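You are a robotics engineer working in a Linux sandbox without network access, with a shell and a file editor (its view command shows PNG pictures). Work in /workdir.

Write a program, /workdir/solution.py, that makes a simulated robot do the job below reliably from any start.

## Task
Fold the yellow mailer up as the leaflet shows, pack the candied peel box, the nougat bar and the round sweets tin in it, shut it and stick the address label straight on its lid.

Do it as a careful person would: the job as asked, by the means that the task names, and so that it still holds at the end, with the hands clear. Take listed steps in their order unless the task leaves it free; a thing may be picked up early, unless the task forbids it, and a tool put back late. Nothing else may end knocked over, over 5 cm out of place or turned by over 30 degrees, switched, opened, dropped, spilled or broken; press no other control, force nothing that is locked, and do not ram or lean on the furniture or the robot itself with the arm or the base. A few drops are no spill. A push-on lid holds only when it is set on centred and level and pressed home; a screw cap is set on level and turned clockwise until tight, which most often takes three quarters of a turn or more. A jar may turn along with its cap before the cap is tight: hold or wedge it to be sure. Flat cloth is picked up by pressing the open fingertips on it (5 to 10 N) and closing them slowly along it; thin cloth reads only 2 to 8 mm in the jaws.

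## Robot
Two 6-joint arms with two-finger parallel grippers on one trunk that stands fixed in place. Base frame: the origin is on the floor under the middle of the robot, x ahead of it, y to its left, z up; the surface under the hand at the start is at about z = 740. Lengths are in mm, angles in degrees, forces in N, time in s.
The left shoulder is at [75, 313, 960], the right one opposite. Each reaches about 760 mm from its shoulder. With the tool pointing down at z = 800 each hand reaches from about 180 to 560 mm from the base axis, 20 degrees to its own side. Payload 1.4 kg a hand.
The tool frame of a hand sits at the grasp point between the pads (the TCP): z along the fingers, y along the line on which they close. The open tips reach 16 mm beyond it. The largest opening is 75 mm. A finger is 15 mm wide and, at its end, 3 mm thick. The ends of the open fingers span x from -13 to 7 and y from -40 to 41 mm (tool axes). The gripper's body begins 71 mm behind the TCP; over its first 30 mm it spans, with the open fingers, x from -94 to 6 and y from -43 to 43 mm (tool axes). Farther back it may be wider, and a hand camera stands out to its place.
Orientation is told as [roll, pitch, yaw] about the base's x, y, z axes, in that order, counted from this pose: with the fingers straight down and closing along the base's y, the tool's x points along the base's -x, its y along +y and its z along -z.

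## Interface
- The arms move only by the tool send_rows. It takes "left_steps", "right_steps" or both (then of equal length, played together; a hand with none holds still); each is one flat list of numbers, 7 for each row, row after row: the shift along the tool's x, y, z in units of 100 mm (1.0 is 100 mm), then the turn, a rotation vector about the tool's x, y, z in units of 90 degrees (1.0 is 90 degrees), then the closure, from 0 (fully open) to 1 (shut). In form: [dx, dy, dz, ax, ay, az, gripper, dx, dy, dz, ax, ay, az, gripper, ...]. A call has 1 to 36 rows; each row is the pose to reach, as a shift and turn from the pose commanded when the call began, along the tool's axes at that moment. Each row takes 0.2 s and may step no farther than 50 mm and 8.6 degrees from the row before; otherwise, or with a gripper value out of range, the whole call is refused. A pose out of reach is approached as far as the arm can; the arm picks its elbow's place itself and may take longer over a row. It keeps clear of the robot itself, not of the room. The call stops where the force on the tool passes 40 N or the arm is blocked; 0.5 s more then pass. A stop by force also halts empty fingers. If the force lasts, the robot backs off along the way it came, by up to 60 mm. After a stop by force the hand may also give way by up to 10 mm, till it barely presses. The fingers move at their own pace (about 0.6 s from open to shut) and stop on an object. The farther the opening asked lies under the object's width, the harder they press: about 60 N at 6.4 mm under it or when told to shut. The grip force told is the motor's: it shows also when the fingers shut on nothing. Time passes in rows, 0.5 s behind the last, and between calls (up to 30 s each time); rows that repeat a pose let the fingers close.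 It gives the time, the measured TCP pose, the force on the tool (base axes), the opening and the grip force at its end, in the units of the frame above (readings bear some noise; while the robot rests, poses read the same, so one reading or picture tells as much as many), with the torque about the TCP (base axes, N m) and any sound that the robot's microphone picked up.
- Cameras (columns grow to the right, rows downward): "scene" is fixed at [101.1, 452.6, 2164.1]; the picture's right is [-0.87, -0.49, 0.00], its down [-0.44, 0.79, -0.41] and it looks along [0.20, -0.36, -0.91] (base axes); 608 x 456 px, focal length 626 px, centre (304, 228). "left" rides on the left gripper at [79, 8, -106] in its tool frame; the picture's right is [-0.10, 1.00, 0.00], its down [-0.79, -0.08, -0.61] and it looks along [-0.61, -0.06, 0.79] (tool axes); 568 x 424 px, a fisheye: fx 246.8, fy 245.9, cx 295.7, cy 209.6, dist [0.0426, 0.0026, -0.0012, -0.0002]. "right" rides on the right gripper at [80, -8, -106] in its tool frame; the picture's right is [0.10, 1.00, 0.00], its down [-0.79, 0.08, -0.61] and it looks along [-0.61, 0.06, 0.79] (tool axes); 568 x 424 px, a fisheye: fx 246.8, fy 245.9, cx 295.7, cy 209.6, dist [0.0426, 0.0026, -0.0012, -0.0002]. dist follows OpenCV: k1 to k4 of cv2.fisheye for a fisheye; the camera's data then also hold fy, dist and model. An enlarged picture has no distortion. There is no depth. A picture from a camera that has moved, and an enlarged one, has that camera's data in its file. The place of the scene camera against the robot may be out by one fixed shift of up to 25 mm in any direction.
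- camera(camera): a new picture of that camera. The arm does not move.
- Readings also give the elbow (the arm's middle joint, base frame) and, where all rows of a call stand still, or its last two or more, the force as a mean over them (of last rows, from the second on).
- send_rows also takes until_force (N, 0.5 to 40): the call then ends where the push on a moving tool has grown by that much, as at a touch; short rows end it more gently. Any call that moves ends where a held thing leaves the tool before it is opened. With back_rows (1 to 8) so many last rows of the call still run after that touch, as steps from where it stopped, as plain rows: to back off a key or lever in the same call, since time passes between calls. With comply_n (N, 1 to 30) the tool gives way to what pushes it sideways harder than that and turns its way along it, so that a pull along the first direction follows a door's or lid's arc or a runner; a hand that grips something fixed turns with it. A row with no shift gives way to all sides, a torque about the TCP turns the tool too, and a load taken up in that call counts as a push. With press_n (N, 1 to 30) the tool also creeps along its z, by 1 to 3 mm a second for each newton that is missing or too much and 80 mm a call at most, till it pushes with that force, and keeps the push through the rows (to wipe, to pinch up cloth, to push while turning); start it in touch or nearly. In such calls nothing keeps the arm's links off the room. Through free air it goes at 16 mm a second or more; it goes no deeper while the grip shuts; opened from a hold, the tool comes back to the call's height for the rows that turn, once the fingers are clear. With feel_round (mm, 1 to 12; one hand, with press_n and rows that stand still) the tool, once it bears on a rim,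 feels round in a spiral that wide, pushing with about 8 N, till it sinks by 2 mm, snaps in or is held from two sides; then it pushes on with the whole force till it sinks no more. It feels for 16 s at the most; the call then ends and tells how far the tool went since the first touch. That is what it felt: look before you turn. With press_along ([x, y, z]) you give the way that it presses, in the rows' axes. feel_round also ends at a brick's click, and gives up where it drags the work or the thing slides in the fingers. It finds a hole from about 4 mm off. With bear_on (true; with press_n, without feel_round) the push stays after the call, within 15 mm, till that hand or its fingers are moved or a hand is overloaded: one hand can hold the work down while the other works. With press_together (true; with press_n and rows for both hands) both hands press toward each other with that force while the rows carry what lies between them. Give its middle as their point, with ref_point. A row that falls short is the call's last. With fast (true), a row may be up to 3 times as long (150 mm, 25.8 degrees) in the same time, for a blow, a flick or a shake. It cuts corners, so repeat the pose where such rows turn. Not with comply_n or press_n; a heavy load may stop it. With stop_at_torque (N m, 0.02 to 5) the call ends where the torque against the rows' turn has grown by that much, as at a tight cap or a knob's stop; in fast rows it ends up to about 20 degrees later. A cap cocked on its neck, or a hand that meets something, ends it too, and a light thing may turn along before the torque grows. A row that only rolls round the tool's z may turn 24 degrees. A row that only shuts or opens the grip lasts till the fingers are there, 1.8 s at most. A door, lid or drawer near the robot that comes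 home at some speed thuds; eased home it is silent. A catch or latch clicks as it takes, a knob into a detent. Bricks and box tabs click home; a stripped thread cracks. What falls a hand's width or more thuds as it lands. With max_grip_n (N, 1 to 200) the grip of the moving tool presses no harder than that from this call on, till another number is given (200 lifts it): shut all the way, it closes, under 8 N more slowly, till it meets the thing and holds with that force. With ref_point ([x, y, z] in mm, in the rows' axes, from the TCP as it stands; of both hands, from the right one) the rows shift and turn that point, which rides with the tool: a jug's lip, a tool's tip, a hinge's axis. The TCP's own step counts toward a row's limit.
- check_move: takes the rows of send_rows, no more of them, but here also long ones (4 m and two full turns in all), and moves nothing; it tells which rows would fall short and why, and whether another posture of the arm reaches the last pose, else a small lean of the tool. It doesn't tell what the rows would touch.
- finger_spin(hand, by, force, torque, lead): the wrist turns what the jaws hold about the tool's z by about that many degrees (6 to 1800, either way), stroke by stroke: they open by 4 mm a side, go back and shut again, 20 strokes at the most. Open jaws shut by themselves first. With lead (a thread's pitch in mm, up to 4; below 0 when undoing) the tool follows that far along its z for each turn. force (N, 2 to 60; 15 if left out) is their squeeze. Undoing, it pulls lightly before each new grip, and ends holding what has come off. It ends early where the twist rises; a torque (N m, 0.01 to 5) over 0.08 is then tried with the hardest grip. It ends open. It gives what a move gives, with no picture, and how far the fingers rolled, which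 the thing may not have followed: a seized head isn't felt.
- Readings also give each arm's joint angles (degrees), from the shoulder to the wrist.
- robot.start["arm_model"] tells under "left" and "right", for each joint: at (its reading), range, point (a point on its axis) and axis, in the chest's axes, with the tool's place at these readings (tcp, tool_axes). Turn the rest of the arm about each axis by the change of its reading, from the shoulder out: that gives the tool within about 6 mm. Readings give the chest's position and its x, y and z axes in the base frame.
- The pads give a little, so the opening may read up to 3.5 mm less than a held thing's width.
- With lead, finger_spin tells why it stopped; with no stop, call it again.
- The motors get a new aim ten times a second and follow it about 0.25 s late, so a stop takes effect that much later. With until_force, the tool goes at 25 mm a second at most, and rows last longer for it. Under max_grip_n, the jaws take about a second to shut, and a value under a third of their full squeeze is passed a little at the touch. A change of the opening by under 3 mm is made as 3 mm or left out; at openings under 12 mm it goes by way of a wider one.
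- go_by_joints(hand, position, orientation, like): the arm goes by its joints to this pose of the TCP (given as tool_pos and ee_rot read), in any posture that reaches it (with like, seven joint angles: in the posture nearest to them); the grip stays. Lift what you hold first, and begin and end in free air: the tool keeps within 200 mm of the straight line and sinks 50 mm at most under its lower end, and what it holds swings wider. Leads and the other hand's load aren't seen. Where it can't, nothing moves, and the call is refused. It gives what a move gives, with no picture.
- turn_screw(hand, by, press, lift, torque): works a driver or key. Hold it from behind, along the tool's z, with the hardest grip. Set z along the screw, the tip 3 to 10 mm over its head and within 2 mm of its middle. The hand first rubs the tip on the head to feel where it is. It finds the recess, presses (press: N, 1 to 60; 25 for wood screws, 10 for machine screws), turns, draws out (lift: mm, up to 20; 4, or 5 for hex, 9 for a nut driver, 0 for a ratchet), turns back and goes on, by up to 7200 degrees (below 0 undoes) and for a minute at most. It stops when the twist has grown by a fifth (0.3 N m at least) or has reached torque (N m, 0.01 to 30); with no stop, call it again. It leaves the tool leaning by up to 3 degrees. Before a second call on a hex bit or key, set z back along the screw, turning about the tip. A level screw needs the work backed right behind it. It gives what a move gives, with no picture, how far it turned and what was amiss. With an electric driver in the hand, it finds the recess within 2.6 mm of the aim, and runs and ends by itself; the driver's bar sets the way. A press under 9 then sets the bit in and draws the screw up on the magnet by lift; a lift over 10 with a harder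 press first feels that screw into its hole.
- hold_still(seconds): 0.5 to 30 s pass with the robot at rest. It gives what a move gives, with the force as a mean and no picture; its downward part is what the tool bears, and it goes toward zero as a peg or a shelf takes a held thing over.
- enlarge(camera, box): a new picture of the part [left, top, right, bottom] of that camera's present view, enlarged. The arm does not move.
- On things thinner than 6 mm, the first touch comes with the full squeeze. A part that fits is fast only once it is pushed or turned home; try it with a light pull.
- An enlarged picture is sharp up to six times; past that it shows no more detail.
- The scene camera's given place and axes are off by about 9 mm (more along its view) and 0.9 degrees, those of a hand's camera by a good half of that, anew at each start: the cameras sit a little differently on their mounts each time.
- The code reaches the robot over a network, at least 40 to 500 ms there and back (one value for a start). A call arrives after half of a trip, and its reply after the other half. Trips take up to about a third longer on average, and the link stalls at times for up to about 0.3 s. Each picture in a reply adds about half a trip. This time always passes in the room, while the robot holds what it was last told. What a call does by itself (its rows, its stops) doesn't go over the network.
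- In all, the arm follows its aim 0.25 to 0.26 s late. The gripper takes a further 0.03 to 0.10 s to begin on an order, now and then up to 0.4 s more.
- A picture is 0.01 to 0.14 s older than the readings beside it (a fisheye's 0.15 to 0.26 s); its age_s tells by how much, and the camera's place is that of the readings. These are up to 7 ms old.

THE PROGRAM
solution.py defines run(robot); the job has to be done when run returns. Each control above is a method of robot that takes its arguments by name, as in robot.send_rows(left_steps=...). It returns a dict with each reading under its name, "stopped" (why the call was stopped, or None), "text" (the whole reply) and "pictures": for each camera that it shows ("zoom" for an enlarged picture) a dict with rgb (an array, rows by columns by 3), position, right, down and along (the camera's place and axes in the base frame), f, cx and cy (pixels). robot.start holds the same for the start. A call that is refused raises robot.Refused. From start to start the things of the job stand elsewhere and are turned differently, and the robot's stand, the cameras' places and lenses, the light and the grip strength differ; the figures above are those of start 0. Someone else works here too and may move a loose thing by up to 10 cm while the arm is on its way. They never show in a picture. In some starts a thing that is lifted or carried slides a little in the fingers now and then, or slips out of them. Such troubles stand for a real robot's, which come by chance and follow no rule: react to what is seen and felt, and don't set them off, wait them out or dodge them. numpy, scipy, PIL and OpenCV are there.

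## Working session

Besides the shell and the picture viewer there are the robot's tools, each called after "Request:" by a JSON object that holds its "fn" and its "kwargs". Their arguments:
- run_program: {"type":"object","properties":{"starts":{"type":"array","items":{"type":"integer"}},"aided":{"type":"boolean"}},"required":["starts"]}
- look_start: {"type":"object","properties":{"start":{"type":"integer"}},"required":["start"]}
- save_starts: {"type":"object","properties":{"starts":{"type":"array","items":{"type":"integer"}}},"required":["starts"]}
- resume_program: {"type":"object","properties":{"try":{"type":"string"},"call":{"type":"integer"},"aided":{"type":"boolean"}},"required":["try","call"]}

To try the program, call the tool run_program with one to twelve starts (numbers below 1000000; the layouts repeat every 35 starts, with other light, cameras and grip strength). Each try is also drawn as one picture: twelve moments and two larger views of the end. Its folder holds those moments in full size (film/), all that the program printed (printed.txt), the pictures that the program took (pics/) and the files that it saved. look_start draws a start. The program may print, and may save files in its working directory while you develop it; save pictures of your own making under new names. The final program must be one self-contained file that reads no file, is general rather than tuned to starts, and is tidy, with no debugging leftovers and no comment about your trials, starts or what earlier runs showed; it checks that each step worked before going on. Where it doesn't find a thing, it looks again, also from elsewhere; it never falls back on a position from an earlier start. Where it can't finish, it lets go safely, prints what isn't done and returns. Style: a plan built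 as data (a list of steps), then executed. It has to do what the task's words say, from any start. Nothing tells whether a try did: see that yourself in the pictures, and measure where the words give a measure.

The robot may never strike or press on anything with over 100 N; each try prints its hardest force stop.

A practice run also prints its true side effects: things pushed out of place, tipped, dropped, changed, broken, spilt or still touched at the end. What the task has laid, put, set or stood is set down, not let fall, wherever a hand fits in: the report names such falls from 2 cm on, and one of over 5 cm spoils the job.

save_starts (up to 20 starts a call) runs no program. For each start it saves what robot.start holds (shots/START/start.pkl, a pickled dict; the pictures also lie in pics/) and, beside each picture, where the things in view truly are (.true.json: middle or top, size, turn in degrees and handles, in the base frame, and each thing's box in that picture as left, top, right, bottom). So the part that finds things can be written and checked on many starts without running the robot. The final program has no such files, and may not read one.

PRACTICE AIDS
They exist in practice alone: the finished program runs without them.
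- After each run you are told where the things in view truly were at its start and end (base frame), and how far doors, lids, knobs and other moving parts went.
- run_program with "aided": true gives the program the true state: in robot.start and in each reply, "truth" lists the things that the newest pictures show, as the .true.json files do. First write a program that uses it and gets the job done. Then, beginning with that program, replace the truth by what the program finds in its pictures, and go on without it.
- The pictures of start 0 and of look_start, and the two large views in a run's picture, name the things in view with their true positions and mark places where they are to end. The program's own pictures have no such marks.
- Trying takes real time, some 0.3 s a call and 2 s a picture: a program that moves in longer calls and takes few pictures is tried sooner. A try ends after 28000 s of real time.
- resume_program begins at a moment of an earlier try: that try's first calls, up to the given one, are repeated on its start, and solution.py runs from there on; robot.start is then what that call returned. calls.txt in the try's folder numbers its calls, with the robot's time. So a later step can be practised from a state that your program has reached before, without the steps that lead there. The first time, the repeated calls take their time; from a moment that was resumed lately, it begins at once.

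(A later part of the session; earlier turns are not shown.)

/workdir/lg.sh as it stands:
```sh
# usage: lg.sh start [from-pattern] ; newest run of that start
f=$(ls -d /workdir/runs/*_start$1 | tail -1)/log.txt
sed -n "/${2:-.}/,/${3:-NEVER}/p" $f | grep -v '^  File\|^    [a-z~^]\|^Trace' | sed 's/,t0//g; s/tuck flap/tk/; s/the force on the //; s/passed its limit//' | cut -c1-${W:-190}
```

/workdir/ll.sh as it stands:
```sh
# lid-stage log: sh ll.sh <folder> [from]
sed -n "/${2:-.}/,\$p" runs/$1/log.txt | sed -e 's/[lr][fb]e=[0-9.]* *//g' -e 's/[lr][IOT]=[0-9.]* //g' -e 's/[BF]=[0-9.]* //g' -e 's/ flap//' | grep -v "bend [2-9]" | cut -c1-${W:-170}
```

Request:
{"fn": "run_program", "kwargs": {"starts": [1,3,4,8,11,15,17,18,19], "aided": true}}

```text
start 1: the program ran to its end; ended at 559 s after 227 calls; force stops 0; side effects: parcel left side is still touched; parcel left inner is still touched; picture: runs/072_start1/film.png
truly, at the start (base frame, mm): yellow mailer middle [364.0, -58.0, 741.0], turned -70.0 degrees; candied peel box middle [401.0, 362.0, 757.0], turned -128.0 degrees; yellow mailer inside top [368.0, -56.0, 743.0], turned -70.0 degrees; nougat bar middle [467.0, 317.0, 757.0], turned -121.0 degrees; round sweets tin middle [335.0, 407.0, 757.0], turned -124.0 degrees; address label middle [409.0, -397.0, 815.0], turned -105.0 degrees; yellow mailer front wall middle [279.0, -88.0, 741.0], turned to 0.0 degrees (shut 90.0, open 0.0); yellow mailer right front ear middle [317.0, -190.0, 741.0], turned to -0.0 degrees (shut 90.0, open 0.0); yellow mailer right outer wall middle [407.0, -175.0, 741.0], turned to -0.0 degrees (shut 90.0, open 0.0); yellow mailer left front ear middle [243.0, 15.0, 741.0], turned to -0.0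 degrees (shut 90.0, open 0.0); yellow mailer back wall middle [449.0, -27.0, 741.0], turned to -0.0 degrees (shut 90.0, open 0.0); yellow mailer right wall top middle [420.0, -213.0, 741.0], turned to 0.0 degrees (shut 90.0, open 0.0); yellow mailer left outer wall middle [322.0, 60.0, 741.0], turned to -0.0 degrees (shut 90.0, open 0.0); yellow mailer right back ear middle [485.0, -130.0, 741.0], turned to 0.0 degrees (shut 90.0, open 0.0); yellow mailer right inner wall middle [433.0, -250.0, 741.0], turned to 0.0 degrees (shut 90.0, open 0.0); yellow mailer left back ear middle [411.0, 75.0, 741.0], turned to 0.0 degrees (shut 90.0, open 0.0)
truly, at the end (base frame, mm): yellow mailer middle [216.0, 403.0, 931.0], turned -93.0 degrees; candied peel box middle [401.0, 362.0, 757.0], turned -128.0 degrees; yellow mailer inside top [220.0, 403.0, 930.0], turned -93.0 degrees; nougat bar middle [467.0, 317.0, 757.0], turned -121.0 degrees; round sweets tin middle [335.0, 407.0, 757.0], turned -124.0 degrees; address label middle [409.0, -397.0, 815.0], turned -105.0 degrees; yellow mailer left outer wall middle [239.0, 482.0, 980.0], turned to 90.0 degrees (shut 90.0, open 0.0); yellow mailer left inner wall middle [241.0, 469.0, 981.0], turned to 117.3 degrees (shut 90.0, open 0.0); yellow mailer left front ear middle [210.0, 476.0, 998.0], turned to 89.5 degrees (shut 90.0, open 0.0); yellow mailer left back ear middle [271.0, 481.0, 962.0], turned to 89.5 degrees (shut 90.0, open 0.0); yellow mailer left wall top middle [259.0, 471.0, 1011.0], turned to 52.3 degrees (shut 90.0, open 0.0); yellow mailer front wall middle [185.0, 391.0, 991.0], turned to 82.2 degrees (shut 90.0, open 0.0); yellow mailer back wall middle [286.0, 400.0, 929.0], turned to 79.9 degrees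 (shut 90.0, open 0.0); yellow mailer left lid wing middle [350.0, 485.0, 1015.0], turned to 1.4 degrees (shut 90.0, open 0.0); yellow mailer lid middle [346.0, 383.0, 993.0], turned to -1.1 degrees (shut 90.0, open 0.0); yellow mailer right front ear middle [179.0, 285.0, 967.0], turned to -1.2 degrees (shut 90.0, open 0.0)
truly, parts that move: yellow mailer front wall turns from 90 (shut) to 0 (open) degrees: 0 at the start, 0 to 138 on the way, 82.2 at the end; yellow mailer right front ear turns from 90 (shut) to 0 (open) degrees: -0 at the start, -4.3 to 1.3 on the way, -1.2 at the end; yellow mailer right outer wall turns from 90 (shut) to 0 (open) degrees: -0 at the start, -1.4 to 0.1 on the way, 0 at the end; yellow mailer left front ear turns from 90 (shut) to 0 (open) degrees: -0 at the start, -4.3 to 157.9 on the way, 89.5 at the end; yellow mailer back wall turns from 90 (shut) to 0 (open) degrees: -0 at the start, -0.1 to 137.4 on the way, 79.9 at the end; yellow mailer right wall top turns from 90 (shut) to 0 (open) degrees: 0 at the start, -6.1 to 1.2 on the way, 0.7 at the end; yellow mailer left outer wall turns from 90 (shut) to 0 (open) degrees: -0 at the start, -0 to 90.8 on the way, 90 at the end; yellow mailer right back ear turns from 90 (shut) to 0 (open) degrees: 0 at the start, -3.8 to 0.1 on the way, -1.1 at the end
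stopped 13 Trouble('a hand met something in its way')

start 3: the program ran to its end; ended at 1055 s after 546 calls; force stops 0; side effects: none; picture: runs/072_start3/film.png
truly, at the start (base frame, mm): yellow mailer middle [444.0, -46.0, 741.0], turned -58.0 degrees; candied peel box middle [415.0, 360.0, 757.0], turned 104.0 degrees; yellow mailer inside top [448.0, -44.0, 743.0], turned -58.0 degrees; nougat bar middle [339.0, 335.0, 757.0], turned 111.0 degrees; round sweets tin middle [491.0, 385.0, 757.0], turned 108.0 degrees; address label middle [469.0, -386.0, 815.0], turned -90.0 degrees; order board middle [415.0, 360.0, 744.0], turned 108.0 degrees; yellow mailer left inner wall middle [335.0, 127.0, 741.0], turned to 0.0 degrees (shut 90.0, open 0.0); label feeder middle [512.0, -386.0, 777.0], turned -90.0 degrees; yellow mailer left wall top middle [356.0, 93.0, 741.0], turned to 0.0 degrees (shut 90.0, open 0.0); yellow mailer left outer wall middle [378.0, 60.0, 741.0], turned to -0.0 degrees (shut 90.0, open 0.0); yellow mailer left back ear middle [462.0, 94.0, 741.0], turned to 0.0 degrees (shut 90.0, open 0.0); yellow mailer right front ear middle [427.0, -186.0, 741.0], turned to -0.0 degrees (shut 90.0, open 0.0); yellow mailer left lid wing middle [540.0, 138.0, 741.0], turned to 0.0 degrees (shut 90.0, open 0.0); yellow mailer left front ear middle [311.0, -1.0, 741.0], turned to -0.0 degrees (shut 90.0, open 0.0); yellow mailer right inner wall middle [553.0, -218.0, 741.0], turned to 0.0 degrees (shut 90.0, open 0.0)
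truly, at the end (base frame, mm): yellow mailer middle [397.0, 15.0, 741.0], turned -94.0 degrees; nougat bar middle [396.0, 25.0, 768.0], turned 87.0 degrees; address label middle [401.0, -7.0, 814.0], turned -93.0 degrees; order board middle [415.0, 360.0, 744.0], turned 108.0 degrees; label feeder middle [512.0, -386.0, 777.0], turned -90.0 degrees; yellow mailer left wall top middle [403.0, 100.0, 815.0], turned to 90.0 degrees (shut 90.0, open 0.0); yellow mailer left outer wall middle [403.0, 104.0, 778.0], turned to 89.6 degrees (shut 90.0, open 0.0); yellow mailer left inner wall middle [402.0, 97.0, 779.0], turned to 89.5 degrees (shut 90.0, open 0.0); yellow mailer left lid wing middle [404.0, 91.0, 785.0], turned to 91.4 degrees (shut 90.0, open 0.0)
truly, parts that move: yellow mailer left inner wall turns from 90 (shut) to 0 (open) degrees: 0 at the start, 0 to 132.4 on the way, 89.5 at the end; yellow mailer left wall top turns from 90 (shut) to 0 (open) degrees: 0 at the start, -0.3 to 92.2 on the way, 90 at the end; yellow mailer left outer wall turns from 90 (shut) to 0 (open) degrees: -0 at the start, -0 to 90.5 on the way, 89.6 at the end; yellow mailer left back ear turns from 90 (shut) to 0 (open) degrees: 0 at the start, -8.9 to 152.5 on the way, 89.5 at the end; yellow mailer right front ear turns from 90 (shut) to 0 (open) degrees: -0 at the start, -5.5 to 163.1 on the way, 89.6 at the end; yellow mailer left lid wing turns from 90 (shut) to 0 (open) degrees: 0 at the start, -0.2 to 155.8 on the way, 91.4 at the end; yellow mailer left front ear turns from 90 (shut) to 0 (open) degrees: -0 at the start, -5.5 to 172 on the way, 89.5 at the end; yellow mailer right inner wall turns from 90 (shut) to 0 (open) degrees: 0 at the start, 0 to 134.7 on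 the way, 90.1 at the end
all done

start 4: the program ran to its end; ended at 838 s after 427 calls; force stops 0; side effects: none; picture: runs/072_start4/film.png
truly, at the start (base frame, mm): yellow mailer middle [312.0, 138.0, 741.0], turned -106.0 degrees; candied peel box middle [298.0, 523.0, 757.0], turned -96.0 degrees; yellow mailer inside top [316.0, 137.0, 743.0], turned -106.0 degrees; nougat bar middle [378.0, 520.0, 757.0], turned -89.0 degrees; round sweets tin middle [218.0, 526.0, 757.0], turned -92.0 degrees; address label middle [332.0, -235.0, 815.0], turned -85.0 degrees; yellow mailer right outer wall middle [278.0, 18.0, 741.0], turned to -0.0 degrees (shut 90.0, open 0.0); yellow mailer right wall top middle [267.0, -20.0, 741.0], turned to 0.0 degrees (shut 90.0, open 0.0); yellow mailer right inner wall middle [256.0, -58.0, 741.0], turned to 0.0 degrees (shut 90.0, open 0.0); yellow mailer right front ear middle [197.0, 58.0, 741.0], turned to -0.0 degrees (shut 90.0, open 0.0); yellow mailer right back ear middle [368.0, 9.0, 741.0], turned to 0.0 degrees (shut 90.0, open 0.0); yellow mailer front wall middle [226.0, 163.0, 741.0], turned to 0.0 degrees (shut 90.0, open 0.0); yellow mailer back wall middle [400.0, 114.0, 741.0], turned to -0.0 degrees (shut 90.0, open 0.0); order board middle [298.0, 523.0, 744.0], turned -92.0 degrees; yellow mailer right lid wing middle [456.0, -11.0, 741.0], turned to 0.0 degrees (shut 90.0, open 0.0); label feeder middle [375.0, -231.0, 777.0], turned -85.0 degrees
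truly, at the end (base frame, mm): yellow mailer middle [397.0, 11.0, 741.0], turned -92.0 degrees; candied peel box middle [390.0, 40.0, 751.0], turned 177.0 degrees; yellow mailer inside top [401.0, 11.0, 743.0], turned -92.0 degrees; nougat bar middle [378.0, 520.0, 757.0], turned -89.0 degrees; round sweets tin middle [383.0, -22.0, 751.0], turned -77.0 degrees; address label middle [332.0, -235.0, 815.0], turned -85.0 degrees; order board middle [298.0, 523.0, 744.0], turned -92.0 degrees; label feeder middle [375.0, -231.0, 777.0], turned -85.0 degrees; yellow mailer left lid wing middle [457.0, 113.0, 866.0], turned to 1.2 degrees (shut 90.0, open 0.0); yellow mailer left wall top middle [400.0, 96.0, 815.0], turned to 86.6 degrees (shut 90.0, open 0.0); lemon-print tea towel middle [630.0, 428.0, 763.0], its own corners [[583.0, 540.0, 741.0], [635.0, 480.0, 741.0], [747.0, 387.0, 741.0], [560.0, 473.0, 741.0]], 19% lying open; yellow mailer left outer wall middle [400.0, 100.0, 778.0], turned to 89.6 degrees (shut 90.0, open 0.0)
truly, parts that move: yellow mailer right outer wall turns from 90 (shut) to 0 (open) degrees: -0 at the start, -0 to 90.4 on the way, 89.6 at the end; yellow mailer right wall top turns from 90 (shut) to 0 (open) degrees: 0 at the start, -0.3 to 89.9 on the way, 89.9 at the end; yellow mailer right inner wall turns from 90 (shut) to 0 (open) degrees: 0 at the start, 0 to 138 on the way, 89.5 at the end; yellow mailer right front ear turns from 90 (shut) to 0 (open) degrees: -0 at the start, -4.5 to 163.9 on the way, 89.5 at the end; yellow mailer right back ear turns from 90 (shut) to 0 (open) degrees: 0 at the start, -7.4 to 163.3 on the way, 89.5 at the end; yellow mailer front wall turns from 90 (shut) to 0 (open) degrees: 0 at the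 start, 0 to 138.1 on the way, 89.2 at the end; yellow mailer back wall turns from 90 (shut) to 0 (open) degrees: -0 at the start, -0 to 139.8 on the way, 89.2 at the end; yellow mailer right lid wing turns from 90 (shut) to 0 (open) degrees: 0 at the start, -0.3 to 0 on the way, -0.3 at the end
stopped 19 Trouble('it did not work in 4 tries')

start 8: the program ran to its end; ended at 997 s after 448 calls; force stops 0; side effects: none; picture: runs/072_start8/film.png
truly, at the start (base frame, mm): yellow mailer middle [415.0, -6.0, 741.0], turned -105.0 degrees; candied peel box middle [537.0, 341.0, 757.0], turned -136.0 degrees; yellow mailer inside top [419.0, -7.0, 743.0], turned -105.0 degrees; nougat bar middle [596.0, 287.0, 757.0], turned -129.0 degrees; round sweets tin middle [478.0, 395.0, 757.0], turned -132.0 degrees; address label middle [448.0, -449.0, 815.0], turned -55.0 degrees; label feeder middle [483.0, -425.0, 777.0], turned -55.0 degrees; yellow mailer right inner wall middle [361.0, -203.0, 741.0], turned to 0.0 degrees (shut 90.0, open 0.0); yellow mailer right wall top middle [371.0, -165.0, 741.0], turned to 0.0 degrees (shut 90.0, open 0.0); order board middle [537.0, 341.0, 744.0], turned -132.0 degrees; yellow mailer right outer wall middle [382.0, -127.0, 741.0], turned to -0.0 degrees (shut 90.0, open 0.0); yellow mailer right front ear middle [300.0, -88.0, 741.0], turned to -0.0 degrees (shut 90.0, open 0.0); yellow mailer right back ear middle [472.0, -135.0, 741.0], turned to 0.0 degrees (shut 90.0, open 0.0)
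truly, at the end (base frame, mm): yellow mailer middle [382.0, 0.0, 741.0], turned -92.0 degrees; candied peel box middle [374.0, 30.0, 751.0], turned 178.0 degrees; yellow mailer inside top [386.0, 0.0, 743.0], turned -92.0 degrees; nougat bar middle [596.0, 287.0, 757.0], turned -129.0 degrees; round sweets tin middle [373.0, -34.0, 751.0], turned -137.0 degrees; address label middle [448.0, -449.0, 815.0], turned -55.0 degrees; label feeder middle [483.0, -425.0, 777.0], turned -55.0 degrees; order board middle [537.0, 341.0, 744.0], turned -132.0 degrees; yellow mailer left lid wing middle [442.0, 102.0, 866.0], turned to 1.1 degrees (shut 90.0, open 0.0); yellow mailer left wall top middle [385.0, 85.0, 815.0], turned to 88.9 degrees (shut 90.0, open 0.0); yellow mailer left outer wall middle [385.0, 89.0, 778.0], turned to 89.6 degrees (shut 90.0, open 0.0)
truly, parts that move: yellow mailer right inner wall turns from 90 (shut) to 0 (open) degrees: 0 at the start, 0 to 133.4 on the way, 89.4 at the end; yellow mailer right wall top turns from 90 (shut) to 0 (open) degrees: 0 at the start, -0.4 to 90 on the way, 90 at the end; yellow mailer right outer wall turns from 90 (shut) to 0 (open) degrees: -0 at the start, -0.1 to 90.4 on the way, 89.6 at the end; yellow mailer right front ear turns from 90 (shut) to 0 (open) degrees: -0 at the start, -5.2 to 162.7 on the way, 89.5 at the end; yellow mailer right back ear turns from 90 (shut) to 0 (open) degrees: 0 at the start, -6.7 to 162.6 on the way, 89.5 at the end; yellow mailer left inner wall turns from 90 (shut) to 0 (open) degrees: 0 at the start, 0 to 125.9 on the way, 90.5 at the end; yellow mailer left front ear turns from 90 (shut) to 0 (open) degrees: -0 at the start, -5.2 to 157.2 on the way, 89.5 at the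 end; yellow mailer left outer wall turns from 90 (shut) to 0 (open) degrees: -0 at the start, -0 to 90.7 on the way, 89.6 at the end
stopped 19 Trouble('it did not work in 4 tries')

start 11: the program ran to its end; ended at 1203 s after 557 calls; force stops 0; side effects: none; picture: runs/072_start11/film.png
truly, at the start (base frame, mm): yellow mailer middle [340.0, 60.0, 741.0], turned -68.0 degrees; candied peel box middle [425.0, 488.0, 757.0], turned 107.0 degrees; yellow mailer inside top [344.0, 61.0, 743.0], turned -68.0 degrees; nougat bar middle [350.0, 459.0, 757.0], turned 114.0 degrees; round sweets tin middle [500.0, 516.0, 757.0], turned 111.0 degrees; address label middle [335.0, -306.0, 815.0], turned -115.0 degrees; yellow mailer front wall middle [256.0, 26.0, 741.0], turned to 0.0 degrees (shut 90.0, open 0.0); yellow mailer left front ear middle [217.0, 128.0, 741.0], turned to -0.0 degrees (shut 90.0, open 0.0); yellow mailer right front ear middle [298.0, -74.0, 741.0], turned to -0.0 degrees (shut 90.0, open 0.0); yellow mailer left outer wall middle [294.0, 176.0, 741.0], turned to -0.0 degrees (shut 90.0, open 0.0); yellow mailer right outer wall middle [386.0, -56.0, 741.0], turned to -0.0 degrees (shut 90.0, open 0.0); yellow mailer back wall middle [424.0, 93.0, 741.0], turned to -0.0 degrees (shut 90.0, open 0.0); yellow mailer left wall top middle [279.0, 213.0, 741.0], turned to 0.0 degrees (shut 90.0, open 0.0); yellow mailer right wall top middle [401.0, -93.0, 741.0], turned to 0.0 degrees (shut 90.0, open 0.0); yellow mailer left back ear middle [382.0, 194.0, 741.0], turned to 0.0 degrees (shut 90.0, open 0.0); yellow mailer right back ear middle [463.0, -8.0, 741.0], turned to 0.0 degrees (shut 90.0, open 0.0)
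truly, at the end (base frame, mm): yellow mailer middle [396.0, 0.0, 741.0], turned -91.0 degrees; nougat bar middle [389.0, -2.0, 768.0], turned -92.0 degrees; address label middle [398.0, -24.0, 814.0], turned -92.0 degrees; label feeder middle [375.0, -324.0, 777.0], turned -115.0 degrees; order board middle [425.0, 488.0, 744.0], turned 111.0 degrees; yellow mailer left wall top middle [398.0, 85.0, 815.0], turned to 87.1 degrees (shut 90.0, open 0.0); yellow mailer left outer wall middle [398.0, 88.0, 778.0], turned to 89.6 degrees (shut 90.0, open 0.0); yellow mailer right wall top middle [394.0, -85.0, 815.0], turned to 89.0 degrees (shut 90.0, open 0.0)
truly, parts that move: yellow mailer front wall turns from 90 (shut) to 0 (open) degrees: 0 at the start, 0 to 138.8 on the way, 89.3 at the end; yellow mailer left front ear turns from 90 (shut) to 0 (open) degrees: -0 at the start, -5.5 to 172 on the way, 89.5 at the end; yellow mailer right front ear turns from 90 (shut) to 0 (open) degrees: -0 at the start, -5.5 to 162.8 on the way, 89.6 at the end; yellow mailer left outer wall turns from 90 (shut) to 0 (open) degrees: -0 at the start, -0 to 90.4 on the way, 89.6 at the end; yellow mailer right outer wall turns from 90 (shut) to 0 (open) degrees: -0 at the start, -0 to 90.4 on the way, 89.6 at the end; yellow mailer back wall turns from 90 (shut) to 0 (open) degrees: -0 at the start, -0 to 140 on the way, 91 at the end; yellow mailer left wall top turns from 90 (shut) to 0 (open) degrees: 0 at the start, -0.3 to 88.8 on the way, 87.1 at the end; yellow mailer right wall top turns from 90 (shut) to 0 (open) degrees: 0 at the start, -0.4 to 90 on the way, 89 at the end
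all done

start 15: the program ran to its end; ended at 1234 s after 530 calls; force stops 0; side effects: none; picture: runs/072_start15/film.png
truly, at the start (base frame, mm): yellow mailer middle [365.0, 0.0, 741.0], turned -78.0 degrees; candied peel box middle [430.0, 344.0, 757.0], turned 8.0 degrees; yellow mailer inside top [369.0, 1.0, 743.0], turned -78.0 degrees; nougat bar middle [414.0, 422.0, 757.0], turned 15.0 degrees; round sweets tin middle [446.0, 266.0, 757.0], turned 12.0 degrees; address label middle [343.0, -397.0, 815.0], turned -119.0 degrees; yellow mailer front wall middle [277.0, -18.0, 741.0], turned to 0.0 degrees (shut 90.0, open 0.0); yellow mailer right front ear middle [300.0, -124.0, 741.0], turned to -0.0 degrees (shut 90.0, open 0.0); yellow mailer left inner wall middle [324.0, 200.0, 741.0], turned to 0.0 degrees (shut 90.0, open 0.0); yellow mailer left wall top middle [332.0, 162.0, 741.0], turned to 0.0 degrees (shut 90.0, open 0.0); yellow mailer right outer wall middle [391.0, -122.0, 741.0], turned to -0.0 degrees (shut 90.0, open 0.0); yellow mailer left front ear middle [256.0, 89.0, 741.0], turned to -0.0 degrees (shut 90.0, open 0.0); yellow mailer left outer wall middle [340.0, 123.0, 741.0], turned to -0.0 degrees (shut 90.0, open 0.0); order board middle [430.0, 344.0, 744.0], turned 12.0 degrees; yellow mailer right wall top middle [399.0, -161.0, 741.0], turned to 0.0 degrees (shut 90.0, open 0.0); yellow mailer left back ear middle [431.0, 125.0, 741.0], turned to 0.0 degrees (shut 90.0, open 0.0)
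truly, at the end (base frame, mm): yellow mailer middle [387.0, 9.0, 741.0], turned -93.0 degrees; nougat bar middle [380.0, 11.0, 768.0], turned -93.0 degrees; address label middle [385.0, -9.0, 814.0], turned -92.0 degrees; label feeder middle [381.0, -418.0, 777.0], turned -119.0 degrees; order board middle [432.0, 344.0, 744.0], turned 13.0 degrees; yellow mailer left wall top middle [391.0, 95.0, 815.0], turned to 87.9 degrees (shut 90.0, open 0.0); yellow mailer left front ear middle [361.0, 96.0, 777.0], turned to 89.5 degrees (shut 90.0, open 0.0); yellow mailer left outer wall middle [391.0, 98.0, 778.0], turned to 89.6 degrees (shut 90.0, open 0.0); yellow mailer left inner wall middle [391.0, 91.0, 779.0], turned to 91.5 degrees (shut 90.0, open 0.0); yellow mailer left lid wing middle [393.0, 86.0, 785.0], turned to 89.9 degrees (shut 90.0, open 0.0)
truly, parts that move: yellow mailer front wall turns from 90 (shut) to 0 (open) degrees: 0 at the start, 0 to 139 on the way, 89.3 at the end; yellow mailer right front ear turns from 90 (shut) to 0 (open) degrees: -0 at the start, -5.9 to 162.9 on the way, 89.7 at the end; yellow mailer left inner wall turns from 90 (shut) to 0 (open) degrees: 0 at the start, 0 to 133.4 on the way, 91.5 at the end; yellow mailer left wall top turns from 90 (shut) to 0 (open) degrees: 0 at the start, -0.3 to 90.6 on the way, 87.9 at the end; yellow mailer right outer wall turns from 90 (shut) to 0 (open) degrees: -0 at the start, -0.1 to 90.4 on the way, 89.6 at the end; yellow mailer left front ear turns from 90 (shut) to 0 (open) degrees: -0 at the start, -5.9 to 163.4 on the way, 89.5 at the end; yellow mailer left outer wall turns from 90 (shut) to 0 (open) degrees: -0 at the start, -0 to 91 on the way, 89.6 at the end; yellow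 mailer right wall top turns from 90 (shut) to 0 (open) degrees: 0 at the start, -0.4 to 90.6 on the way, 89.6 at the end
all done

start 17: the program ran to its end; ended at 510 s after 233 calls; force stops 0; side effects: parcel left side is still touched; parcel left inner is still touched; picture: runs/072_start17/film.png
truly, at the start (base frame, mm): yellow mailer middle [339.0, 13.0, 741.0], turned -68.0 degrees; candied peel box middle [352.0, 367.0, 757.0], turned -109.0 degrees; yellow mailer inside top [343.0, 14.0, 743.0], turned -68.0 degrees; nougat bar middle [430.0, 346.0, 757.0], turned -102.0 degrees; round sweets tin middle [275.0, 388.0, 757.0], turned -105.0 degrees; address label middle [287.0, -336.0, 815.0], turned -120.0 degrees; yellow mailer front wall middle [255.0, -21.0, 741.0], turned to 0.0 degrees (shut 90.0, open 0.0); yellow mailer left inner wall middle [263.0, 202.0, 741.0], turned to 0.0 degrees (shut 90.0, open 0.0); yellow mailer left wall top middle [278.0, 166.0, 741.0], turned to 0.0 degrees (shut 90.0, open 0.0); yellow mailer right front ear middle [297.0, -121.0, 741.0], turned to -0.0 degrees (shut 90.0, open 0.0); yellow mailer left back ear middle [381.0, 147.0, 741.0], turned to 0.0 degrees (shut 90.0, open 0.0); yellow mailer left outer wall middle [293.0, 129.0, 741.0], turned to -0.0 degrees (shut 90.0, open 0.0); yellow mailer left front ear middle [216.0, 81.0, 741.0], turned to -0.0 degrees (shut 90.0, open 0.0); order board middle [352.0, 367.0, 744.0], turned -105.0 degrees; yellow mailer right outer wall middle [386.0, -103.0, 741.0], turned to -0.0 degrees (shut 90.0, open 0.0); yellow mailer left lid wing middle [466.0, 176.0, 741.0], turned to 0.0 degrees (shut 90.0, open 0.0)
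truly, at the end (base frame, mm): yellow mailer middle [205.0, 401.0, 926.0], turned -93.0 degrees; candied peel box middle [352.0, 367.0, 757.0], turned -109.0 degrees; yellow mailer inside top [209.0, 401.0, 925.0], turned -93.0 degrees; nougat bar middle [430.0, 346.0, 757.0], turned -102.0 degrees; round sweets tin middle [275.0, 388.0, 757.0], turned -105.0 degrees; address label middle [287.0, -336.0, 815.0], turned -120.0 degrees; yellow mailer left outer wall middle [230.0, 479.0, 975.0], turned to 90.0 degrees (shut 90.0, open 0.0); yellow mailer left inner wall middle [232.0, 466.0, 977.0], turned to 118.3 degrees (shut 90.0, open 0.0); yellow mailer left front ear middle [201.0, 473.0, 994.0], turned to 89.7 degrees (shut 90.0, open 0.0); yellow mailer left back ear middle [261.0, 478.0, 956.0], turned to 89.6 degrees (shut 90.0, open 0.0); yellow mailer left wall top middle [251.0, 468.0, 1006.0], turned to 50.7 degrees (shut 90.0, open 0.0); yellow mailer front wall middle [176.0, 388.0, 987.0], turned to 82.9 degrees (shut 90.0, open 0.0); yellow mailer back wall middle [275.0, 398.0, 922.0], turned to 79.7 degrees (shut 90.0, open 0.0); yellow mailer left lid wing middle [342.0, 482.0, 1006.0], turned to 1.3 degrees (shut 90.0, open 0.0); yellow mailer lid middle [337.0, 381.0, 983.0], turned to -1.0 degrees (shut 90.0, open 0.0); yellow mailer right front ear middle [169.0, 283.0, 962.0], turned to -1.0 degrees (shut 90.0, open 0.0)
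truly, parts that move: yellow mailer front wall turns from 90 (shut) to 0 (open) degrees: 0 at the start, 0 to 138.9 on the way, 82.9 at the end; yellow mailer left inner wall turns from 90 (shut) to 0 (open) degrees: 0 at the start, 0 to 132.8 on the way, 118.3 at the end; yellow mailer left wall top turns from 90 (shut) to 0 (open) degrees: 0 at the start, -0.4 to 59.7 on the way, 50.7 at the end; yellow mailer right front ear turns from 90 (shut) to 0 (open) degrees: -0 at the start, -5.8 to 1.4 on the way, -1 at the end; yellow mailer left back ear turns from 90 (shut) to 0 (open) degrees: 0 at the start, -6.4 to 144.4 on the way, 89.6 at the end; yellow mailer left outer wall turns from 90 (shut) to 0 (open) degrees: -0 at the start, -0 to 90.4 on the way, 90 at the end; yellow mailer left front ear turns from 90 (shut) to 0 (open) degrees: -0 at the start, -5.8 to 160.6 on the way, 89.7 at the end; yellow mailer right outer wall turns from 90 (shut) to 0 (open) degrees: -0 at the start, -0.1 to 0.2 on the way, -0 at the end
stopped 13 Trouble('a hand met something in its way')

start 18: the program ran to its end; ended at 1137 s after 541 calls; force stops 0; side effects: none; picture: runs/072_start18/film.png
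truly, at the start (base frame, mm): yellow mailer middle [387.0, -3.0, 741.0], turned -113.0 degrees; candied peel box middle [334.0, 364.0, 757.0], turned 102.0 degrees; yellow mailer inside top [390.0, -5.0, 743.0], turned -113.0 degrees; nougat bar middle [257.0, 342.0, 757.0], turned 109.0 degrees; round sweets tin middle [411.0, 386.0, 757.0], turned 106.0 degrees; address label middle [371.0, -424.0, 815.0], turned -82.0 degrees; label feeder middle [413.0, -418.0, 777.0], turned -82.0 degrees; order board middle [334.0, 364.0, 744.0], turned 106.0 degrees; yellow mailer left front ear middle [348.0, 132.0, 741.0], turned to -0.0 degrees (shut 90.0, open 0.0); yellow mailer right inner wall middle [306.0, -191.0, 741.0], turned to 0.0 degrees (shut 90.0, open 0.0); yellow mailer left inner wall middle [468.0, 184.0, 741.0], turned to 0.0 degrees (shut 90.0, open 0.0); yellow mailer left wall top middle [452.0, 148.0, 741.0], turned to 0.0 degrees (shut 90.0, open 0.0); yellow mailer right wall top middle [321.0, -155.0, 741.0], turned to 0.0 degrees (shut 90.0, open 0.0); yellow mailer left outer wall middle [436.0, 111.0, 741.0], turned to -0.0 degrees (shut 90.0, open 0.0); yellow mailer front wall middle [304.0, 32.0, 741.0], turned to 0.0 degrees (shut 90.0, open 0.0); yellow mailer right outer wall middle [337.0, -118.0, 741.0], turned to -0.0 degrees (shut 90.0, open 0.0)
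truly, at the end (base frame, mm): yellow mailer middle [425.0, 20.0, 741.0], turned -64.0 degrees; nougat bar middle [418.0, 23.0, 768.0], turned 117.0 degrees; address label middle [371.0, -424.0, 815.0], turned -82.0 degrees; label feeder middle [413.0, -418.0, 777.0], turned -82.0 degrees; order board middle [334.0, 364.0, 744.0], turned 106.0 degrees; yellow mailer left wall top middle [388.0, 96.0, 815.0], turned to 89.7 degrees (shut 90.0, open 0.0); yellow mailer left outer wall middle [387.0, 99.0, 778.0], turned to 89.6 degrees (shut 90.0, open 0.0)
truly, parts that move: yellow mailer left front ear turns from 90 (shut) to 0 (open) degrees: -0 at the start, -5.7 to 165.9 on the way, 89.9 at the end; yellow mailer right inner wall turns from 90 (shut) to 0 (open) degrees: 0 at the start, 0 to 133.6 on the way, 91.3 at the end; yellow mailer left inner wall turns from 90 (shut) to 0 (open) degrees: 0 at the start, 0 to 134.4 on the way, 89.8 at the end; yellow mailer left wall top turns from 90 (shut) to 0 (open) degrees: 0 at the start, -5.6 to 91.9 on the way, 89.7 at the end; yellow mailer right wall top turns from 90 (shut) to 0 (open) degrees: 0 at the start, -0.3 to 89.3 on the way, 88.2 at the end; yellow mailer left outer wall turns from 90 (shut) to 0 (open) degrees: -0 at the start, -0.9 to 90.3 on the way, 89.6 at the end; yellow mailer front wall turns from 90 (shut) to 0 (open) degrees: 0 at the start, 0 to 138.9 on the way, 89.3 at the end; yellow mailer right outer wall turns from 90 (shut) to 0 (open) degrees: -0 at the start, -0 to 90.4 on the way, 89.6 at the end
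stopped 29 Trouble('it did not work in 4 tries')

start 19: the program ran to its end; ended at 798 s after 407 calls; force stops 0; side effects: none; picture: runs/072_start19/film.png
truly, at the start (base frame, mm): yellow mailer middle [382.0, -4.0, 741.0], turned -62.0 degrees; candied peel box middle [371.0, 425.0, 757.0], turned 115.0 degrees; yellow mailer inside top [386.0, -3.0, 743.0], turned -62.0 degrees; nougat bar middle [301.0, 386.0, 757.0], turned 122.0 degrees; round sweets tin middle [441.0, 464.0, 757.0], turned 119.0 degrees; address label middle [437.0, -338.0, 815.0], turned -95.0 degrees; yellow mailer left inner wall middle [288.0, 177.0, 741.0], turned to 0.0 degrees (shut 90.0, open 0.0); label feeder middle [480.0, -342.0, 777.0], turned -95.0 degrees; yellow mailer left wall top middle [306.0, 142.0, 741.0], turned to 0.0 degrees (shut 90.0, open 0.0); yellow mailer left outer wall middle [324.0, 106.0, 741.0], turned to -0.0 degrees (shut 90.0, open 0.0); yellow mailer left back ear middle [411.0, 133.0, 741.0], turned to 0.0 degrees (shut 90.0, open 0.0); order board middle [371.0, 425.0, 744.0], turned 119.0 degrees; yellow mailer left lid wing middle [493.0, 171.0, 741.0], turned to 0.0 degrees (shut 90.0, open 0.0); yellow mailer left front ear middle [253.0, 51.0, 741.0], turned to -0.0 degrees (shut 90.0, open 0.0); yellow mailer right front ear middle [354.0, -142.0, 741.0], turned to -0.0 degrees (shut 90.0, open 0.0); yellow mailer right inner wall middle [476.0, -185.0, 741.0], turned to 0.0 degrees (shut 90.0, open 0.0)
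truly, at the end (base frame, mm): yellow mailer middle [398.0, 26.0, 741.0], turned -89.0 degrees; candied peel box middle [393.0, 53.0, 751.0], turned -179.0 degrees; yellow mailer inside top [402.0, 26.0, 743.0], turned -89.0 degrees; nougat bar middle [301.0, 386.0, 757.0], turned 122.0 degrees; round sweets tin middle [391.0, -10.0, 751.0], turned 121.0 degrees; address label middle [437.0, -338.0, 815.0], turned -95.0 degrees; order board middle [371.0, 425.0, 744.0], turned 119.0 degrees; label feeder middle [480.0, -342.0, 777.0], turned -95.0 degrees; yellow mailer left lid wing middle [452.0, 131.0, 866.0], turned to 1.3 degrees (shut 90.0, open 0.0); yellow mailer left wall top middle [397.0, 111.0, 815.0], turned to 87.2 degrees (shut 90.0, open 0.0); yellow mailer left outer wall middle [397.0, 114.0, 778.0], turned to 89.6 degrees (shut 90.0, open 0.0); yellow mailer right lid wing middle [457.0, -77.0, 866.0], turned to 0.0 degrees (shut 90.0, open 0.0)
truly, parts that move: yellow mailer left inner wall turns from 90 (shut) to 0 (open) degrees: 0 at the start, 0 to 134 on the way, 92.2 at the end; yellow mailer left wall top turns from 90 (shut) to 0 (open) degrees: 0 at the start, -0.5 to 88.9 on the way, 87.2 at the end; yellow mailer left outer wall turns from 90 (shut) to 0 (open) degrees: -0 at the start, -0 to 90.4 on the way, 89.6 at the end; yellow mailer left back ear turns from 90 (shut) to 0 (open) degrees: 0 at the start, -4.4 to 147.7 on the way, 89.5 at the end; yellow mailer left lid wing turns from 90 (shut) to 0 (open) degrees: 0 at the start, 0 to 7.7 on the way, 1.3 at the end; yellow mailer left front ear turns from 90 (shut) to 0 (open) degrees: -0 at the start, -6.7 to 164.9 on the way, 89.5 at the end; yellow mailer right front ear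 turns from 90 (shut) to 0 (open) degrees: -0 at the start, -6.7 to 162.5 on the way, 89.5 at the end; yellow mailer right inner wall turns from 90 (shut) to 0 (open) degrees: 0 at the start, 0 to 133.8 on the way, 89.6 at the end
stopped 19 Trouble('it did not work in 4 tries')
```

```bash
cd /workdir; for s in 1 17; do echo "--- $s"; W=140 sh lg.sh $s "== 12" | grep "roll\|  !" | tail -6 | sed 's/; the commanded.*//; s/B=.*box=[^ ]*//; s/l[fb]e=[0-9]* //g'; done; for s in 4 8 19 3; do echo "--- $s"; grep "THING hover" runs/072_start$s/log.txt | head -6 | awk '{printf "%s %s %s; ", $(NF-4),$(NF-3),$(NF-2)} END{print ""}'; done; echo "--- 18"; sh ll.sh 072_start18 "== 28" | grep "THING\|grip" | head -6 | cut -c1-140
```

```text
--- 1
210 roll l:(-83,-0,89) e(4,4,10) L(-50,-31) w75.0 f5 |  lI=48 lO=80 lT=12 
211 roll l:(-66,-0,64) e(2,4,6) L(-31,-30) w67.2 f3 |  lI=76 lO=91 lT=15 
212 roll l:(-72,1,42) e(3,5,8) L(-6,-30) w38.8 f4 |  lI=130 lO=90 lT=11 
213 roll l:(-79,3,39) e(2,7,10) L(-1,-30) w23.0 f6 |  lI=127 lO=90 lT=31 
   !218 send_rows stopped in row 3 (left hand): the held thing left the tool
   !219 send_rows stopped in row 6 (left hand): the held thing left the tool
--- 17
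   !216 send_rows stopped in row 3 (left hand): the held thing left the tool
218 roll l:(-79,-1,33) e(2,3,4) L(-1,-31) w23.1 f2 |  lI=122 lO=90 lT=42 
   !222 send_rows stopped in row 3 (left hand): the held thing left the tool
   !223 send_rows stopped in row 1 (left hand): the held thing left the tool
   !224 send_rows stopped in row 2 (left hand): the held thing left the tool
   !225 send_rows stopped in row 2 (left hand): the held thing left the tool
--- 4
tin 0.93 200,494,760,-94; tin 0.86 202,494,760,-94; box 0.90 283,534,759,-95; box 0.87 285,536,759,-95; bar 0.81 361,532,759,-89; bar 0.76 363,542,755,-87; 
--- 8
tin 0.94 476,415,763,-131; tin 0.88 479,416,764,-131; tin 0.94 481,416,763,-132; tin 0.87 483,416,763,-132; box 0.91 540,368,762,-135; box 0.85 540,370,761,-134; 
--- 19
tin 0.90 455,449,761,116; tin 0.85 456,449,762,117; box 0.92 381,407,759,113; box 0.86 382,403,759,113; bar 0.82 314,363,753,120; bar 0.43 297,388,770,126; 
--- 3
tin 0.90 470,401,761,109; tin 0.85 471,399,764,110; box 0.90 392,363,761,106; box 0.86 392,361,760,106; bar 0.82 320,329,757,114; bar 0.68 323,322,756,113; 
--- 18
482 THING find scene  label 0.96 349,-423,815,-82 | 371,-424,814-816,y-82,t0
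grip 111.55 Grip(side=1, turn=15, camera=-1, taking=42, laying=36) 28
grip 95.25 Grip(side=1, turn=15, camera=-1, taking=42, laying=42) 0
499 THING hand [-6.6 -0.4 -0.5  0.   0.   5.3]  label 0.31 348,-417,815,-77 | 371,-424,814-816,y-82,t0
503 THING find scene  label 0.96 349,-423,815,-82 | 371,-424,814-816,y-82,t0
grip 95.25 Grip(side=1, turn=15, camera=-1, taking=42, laying=42) 0
```

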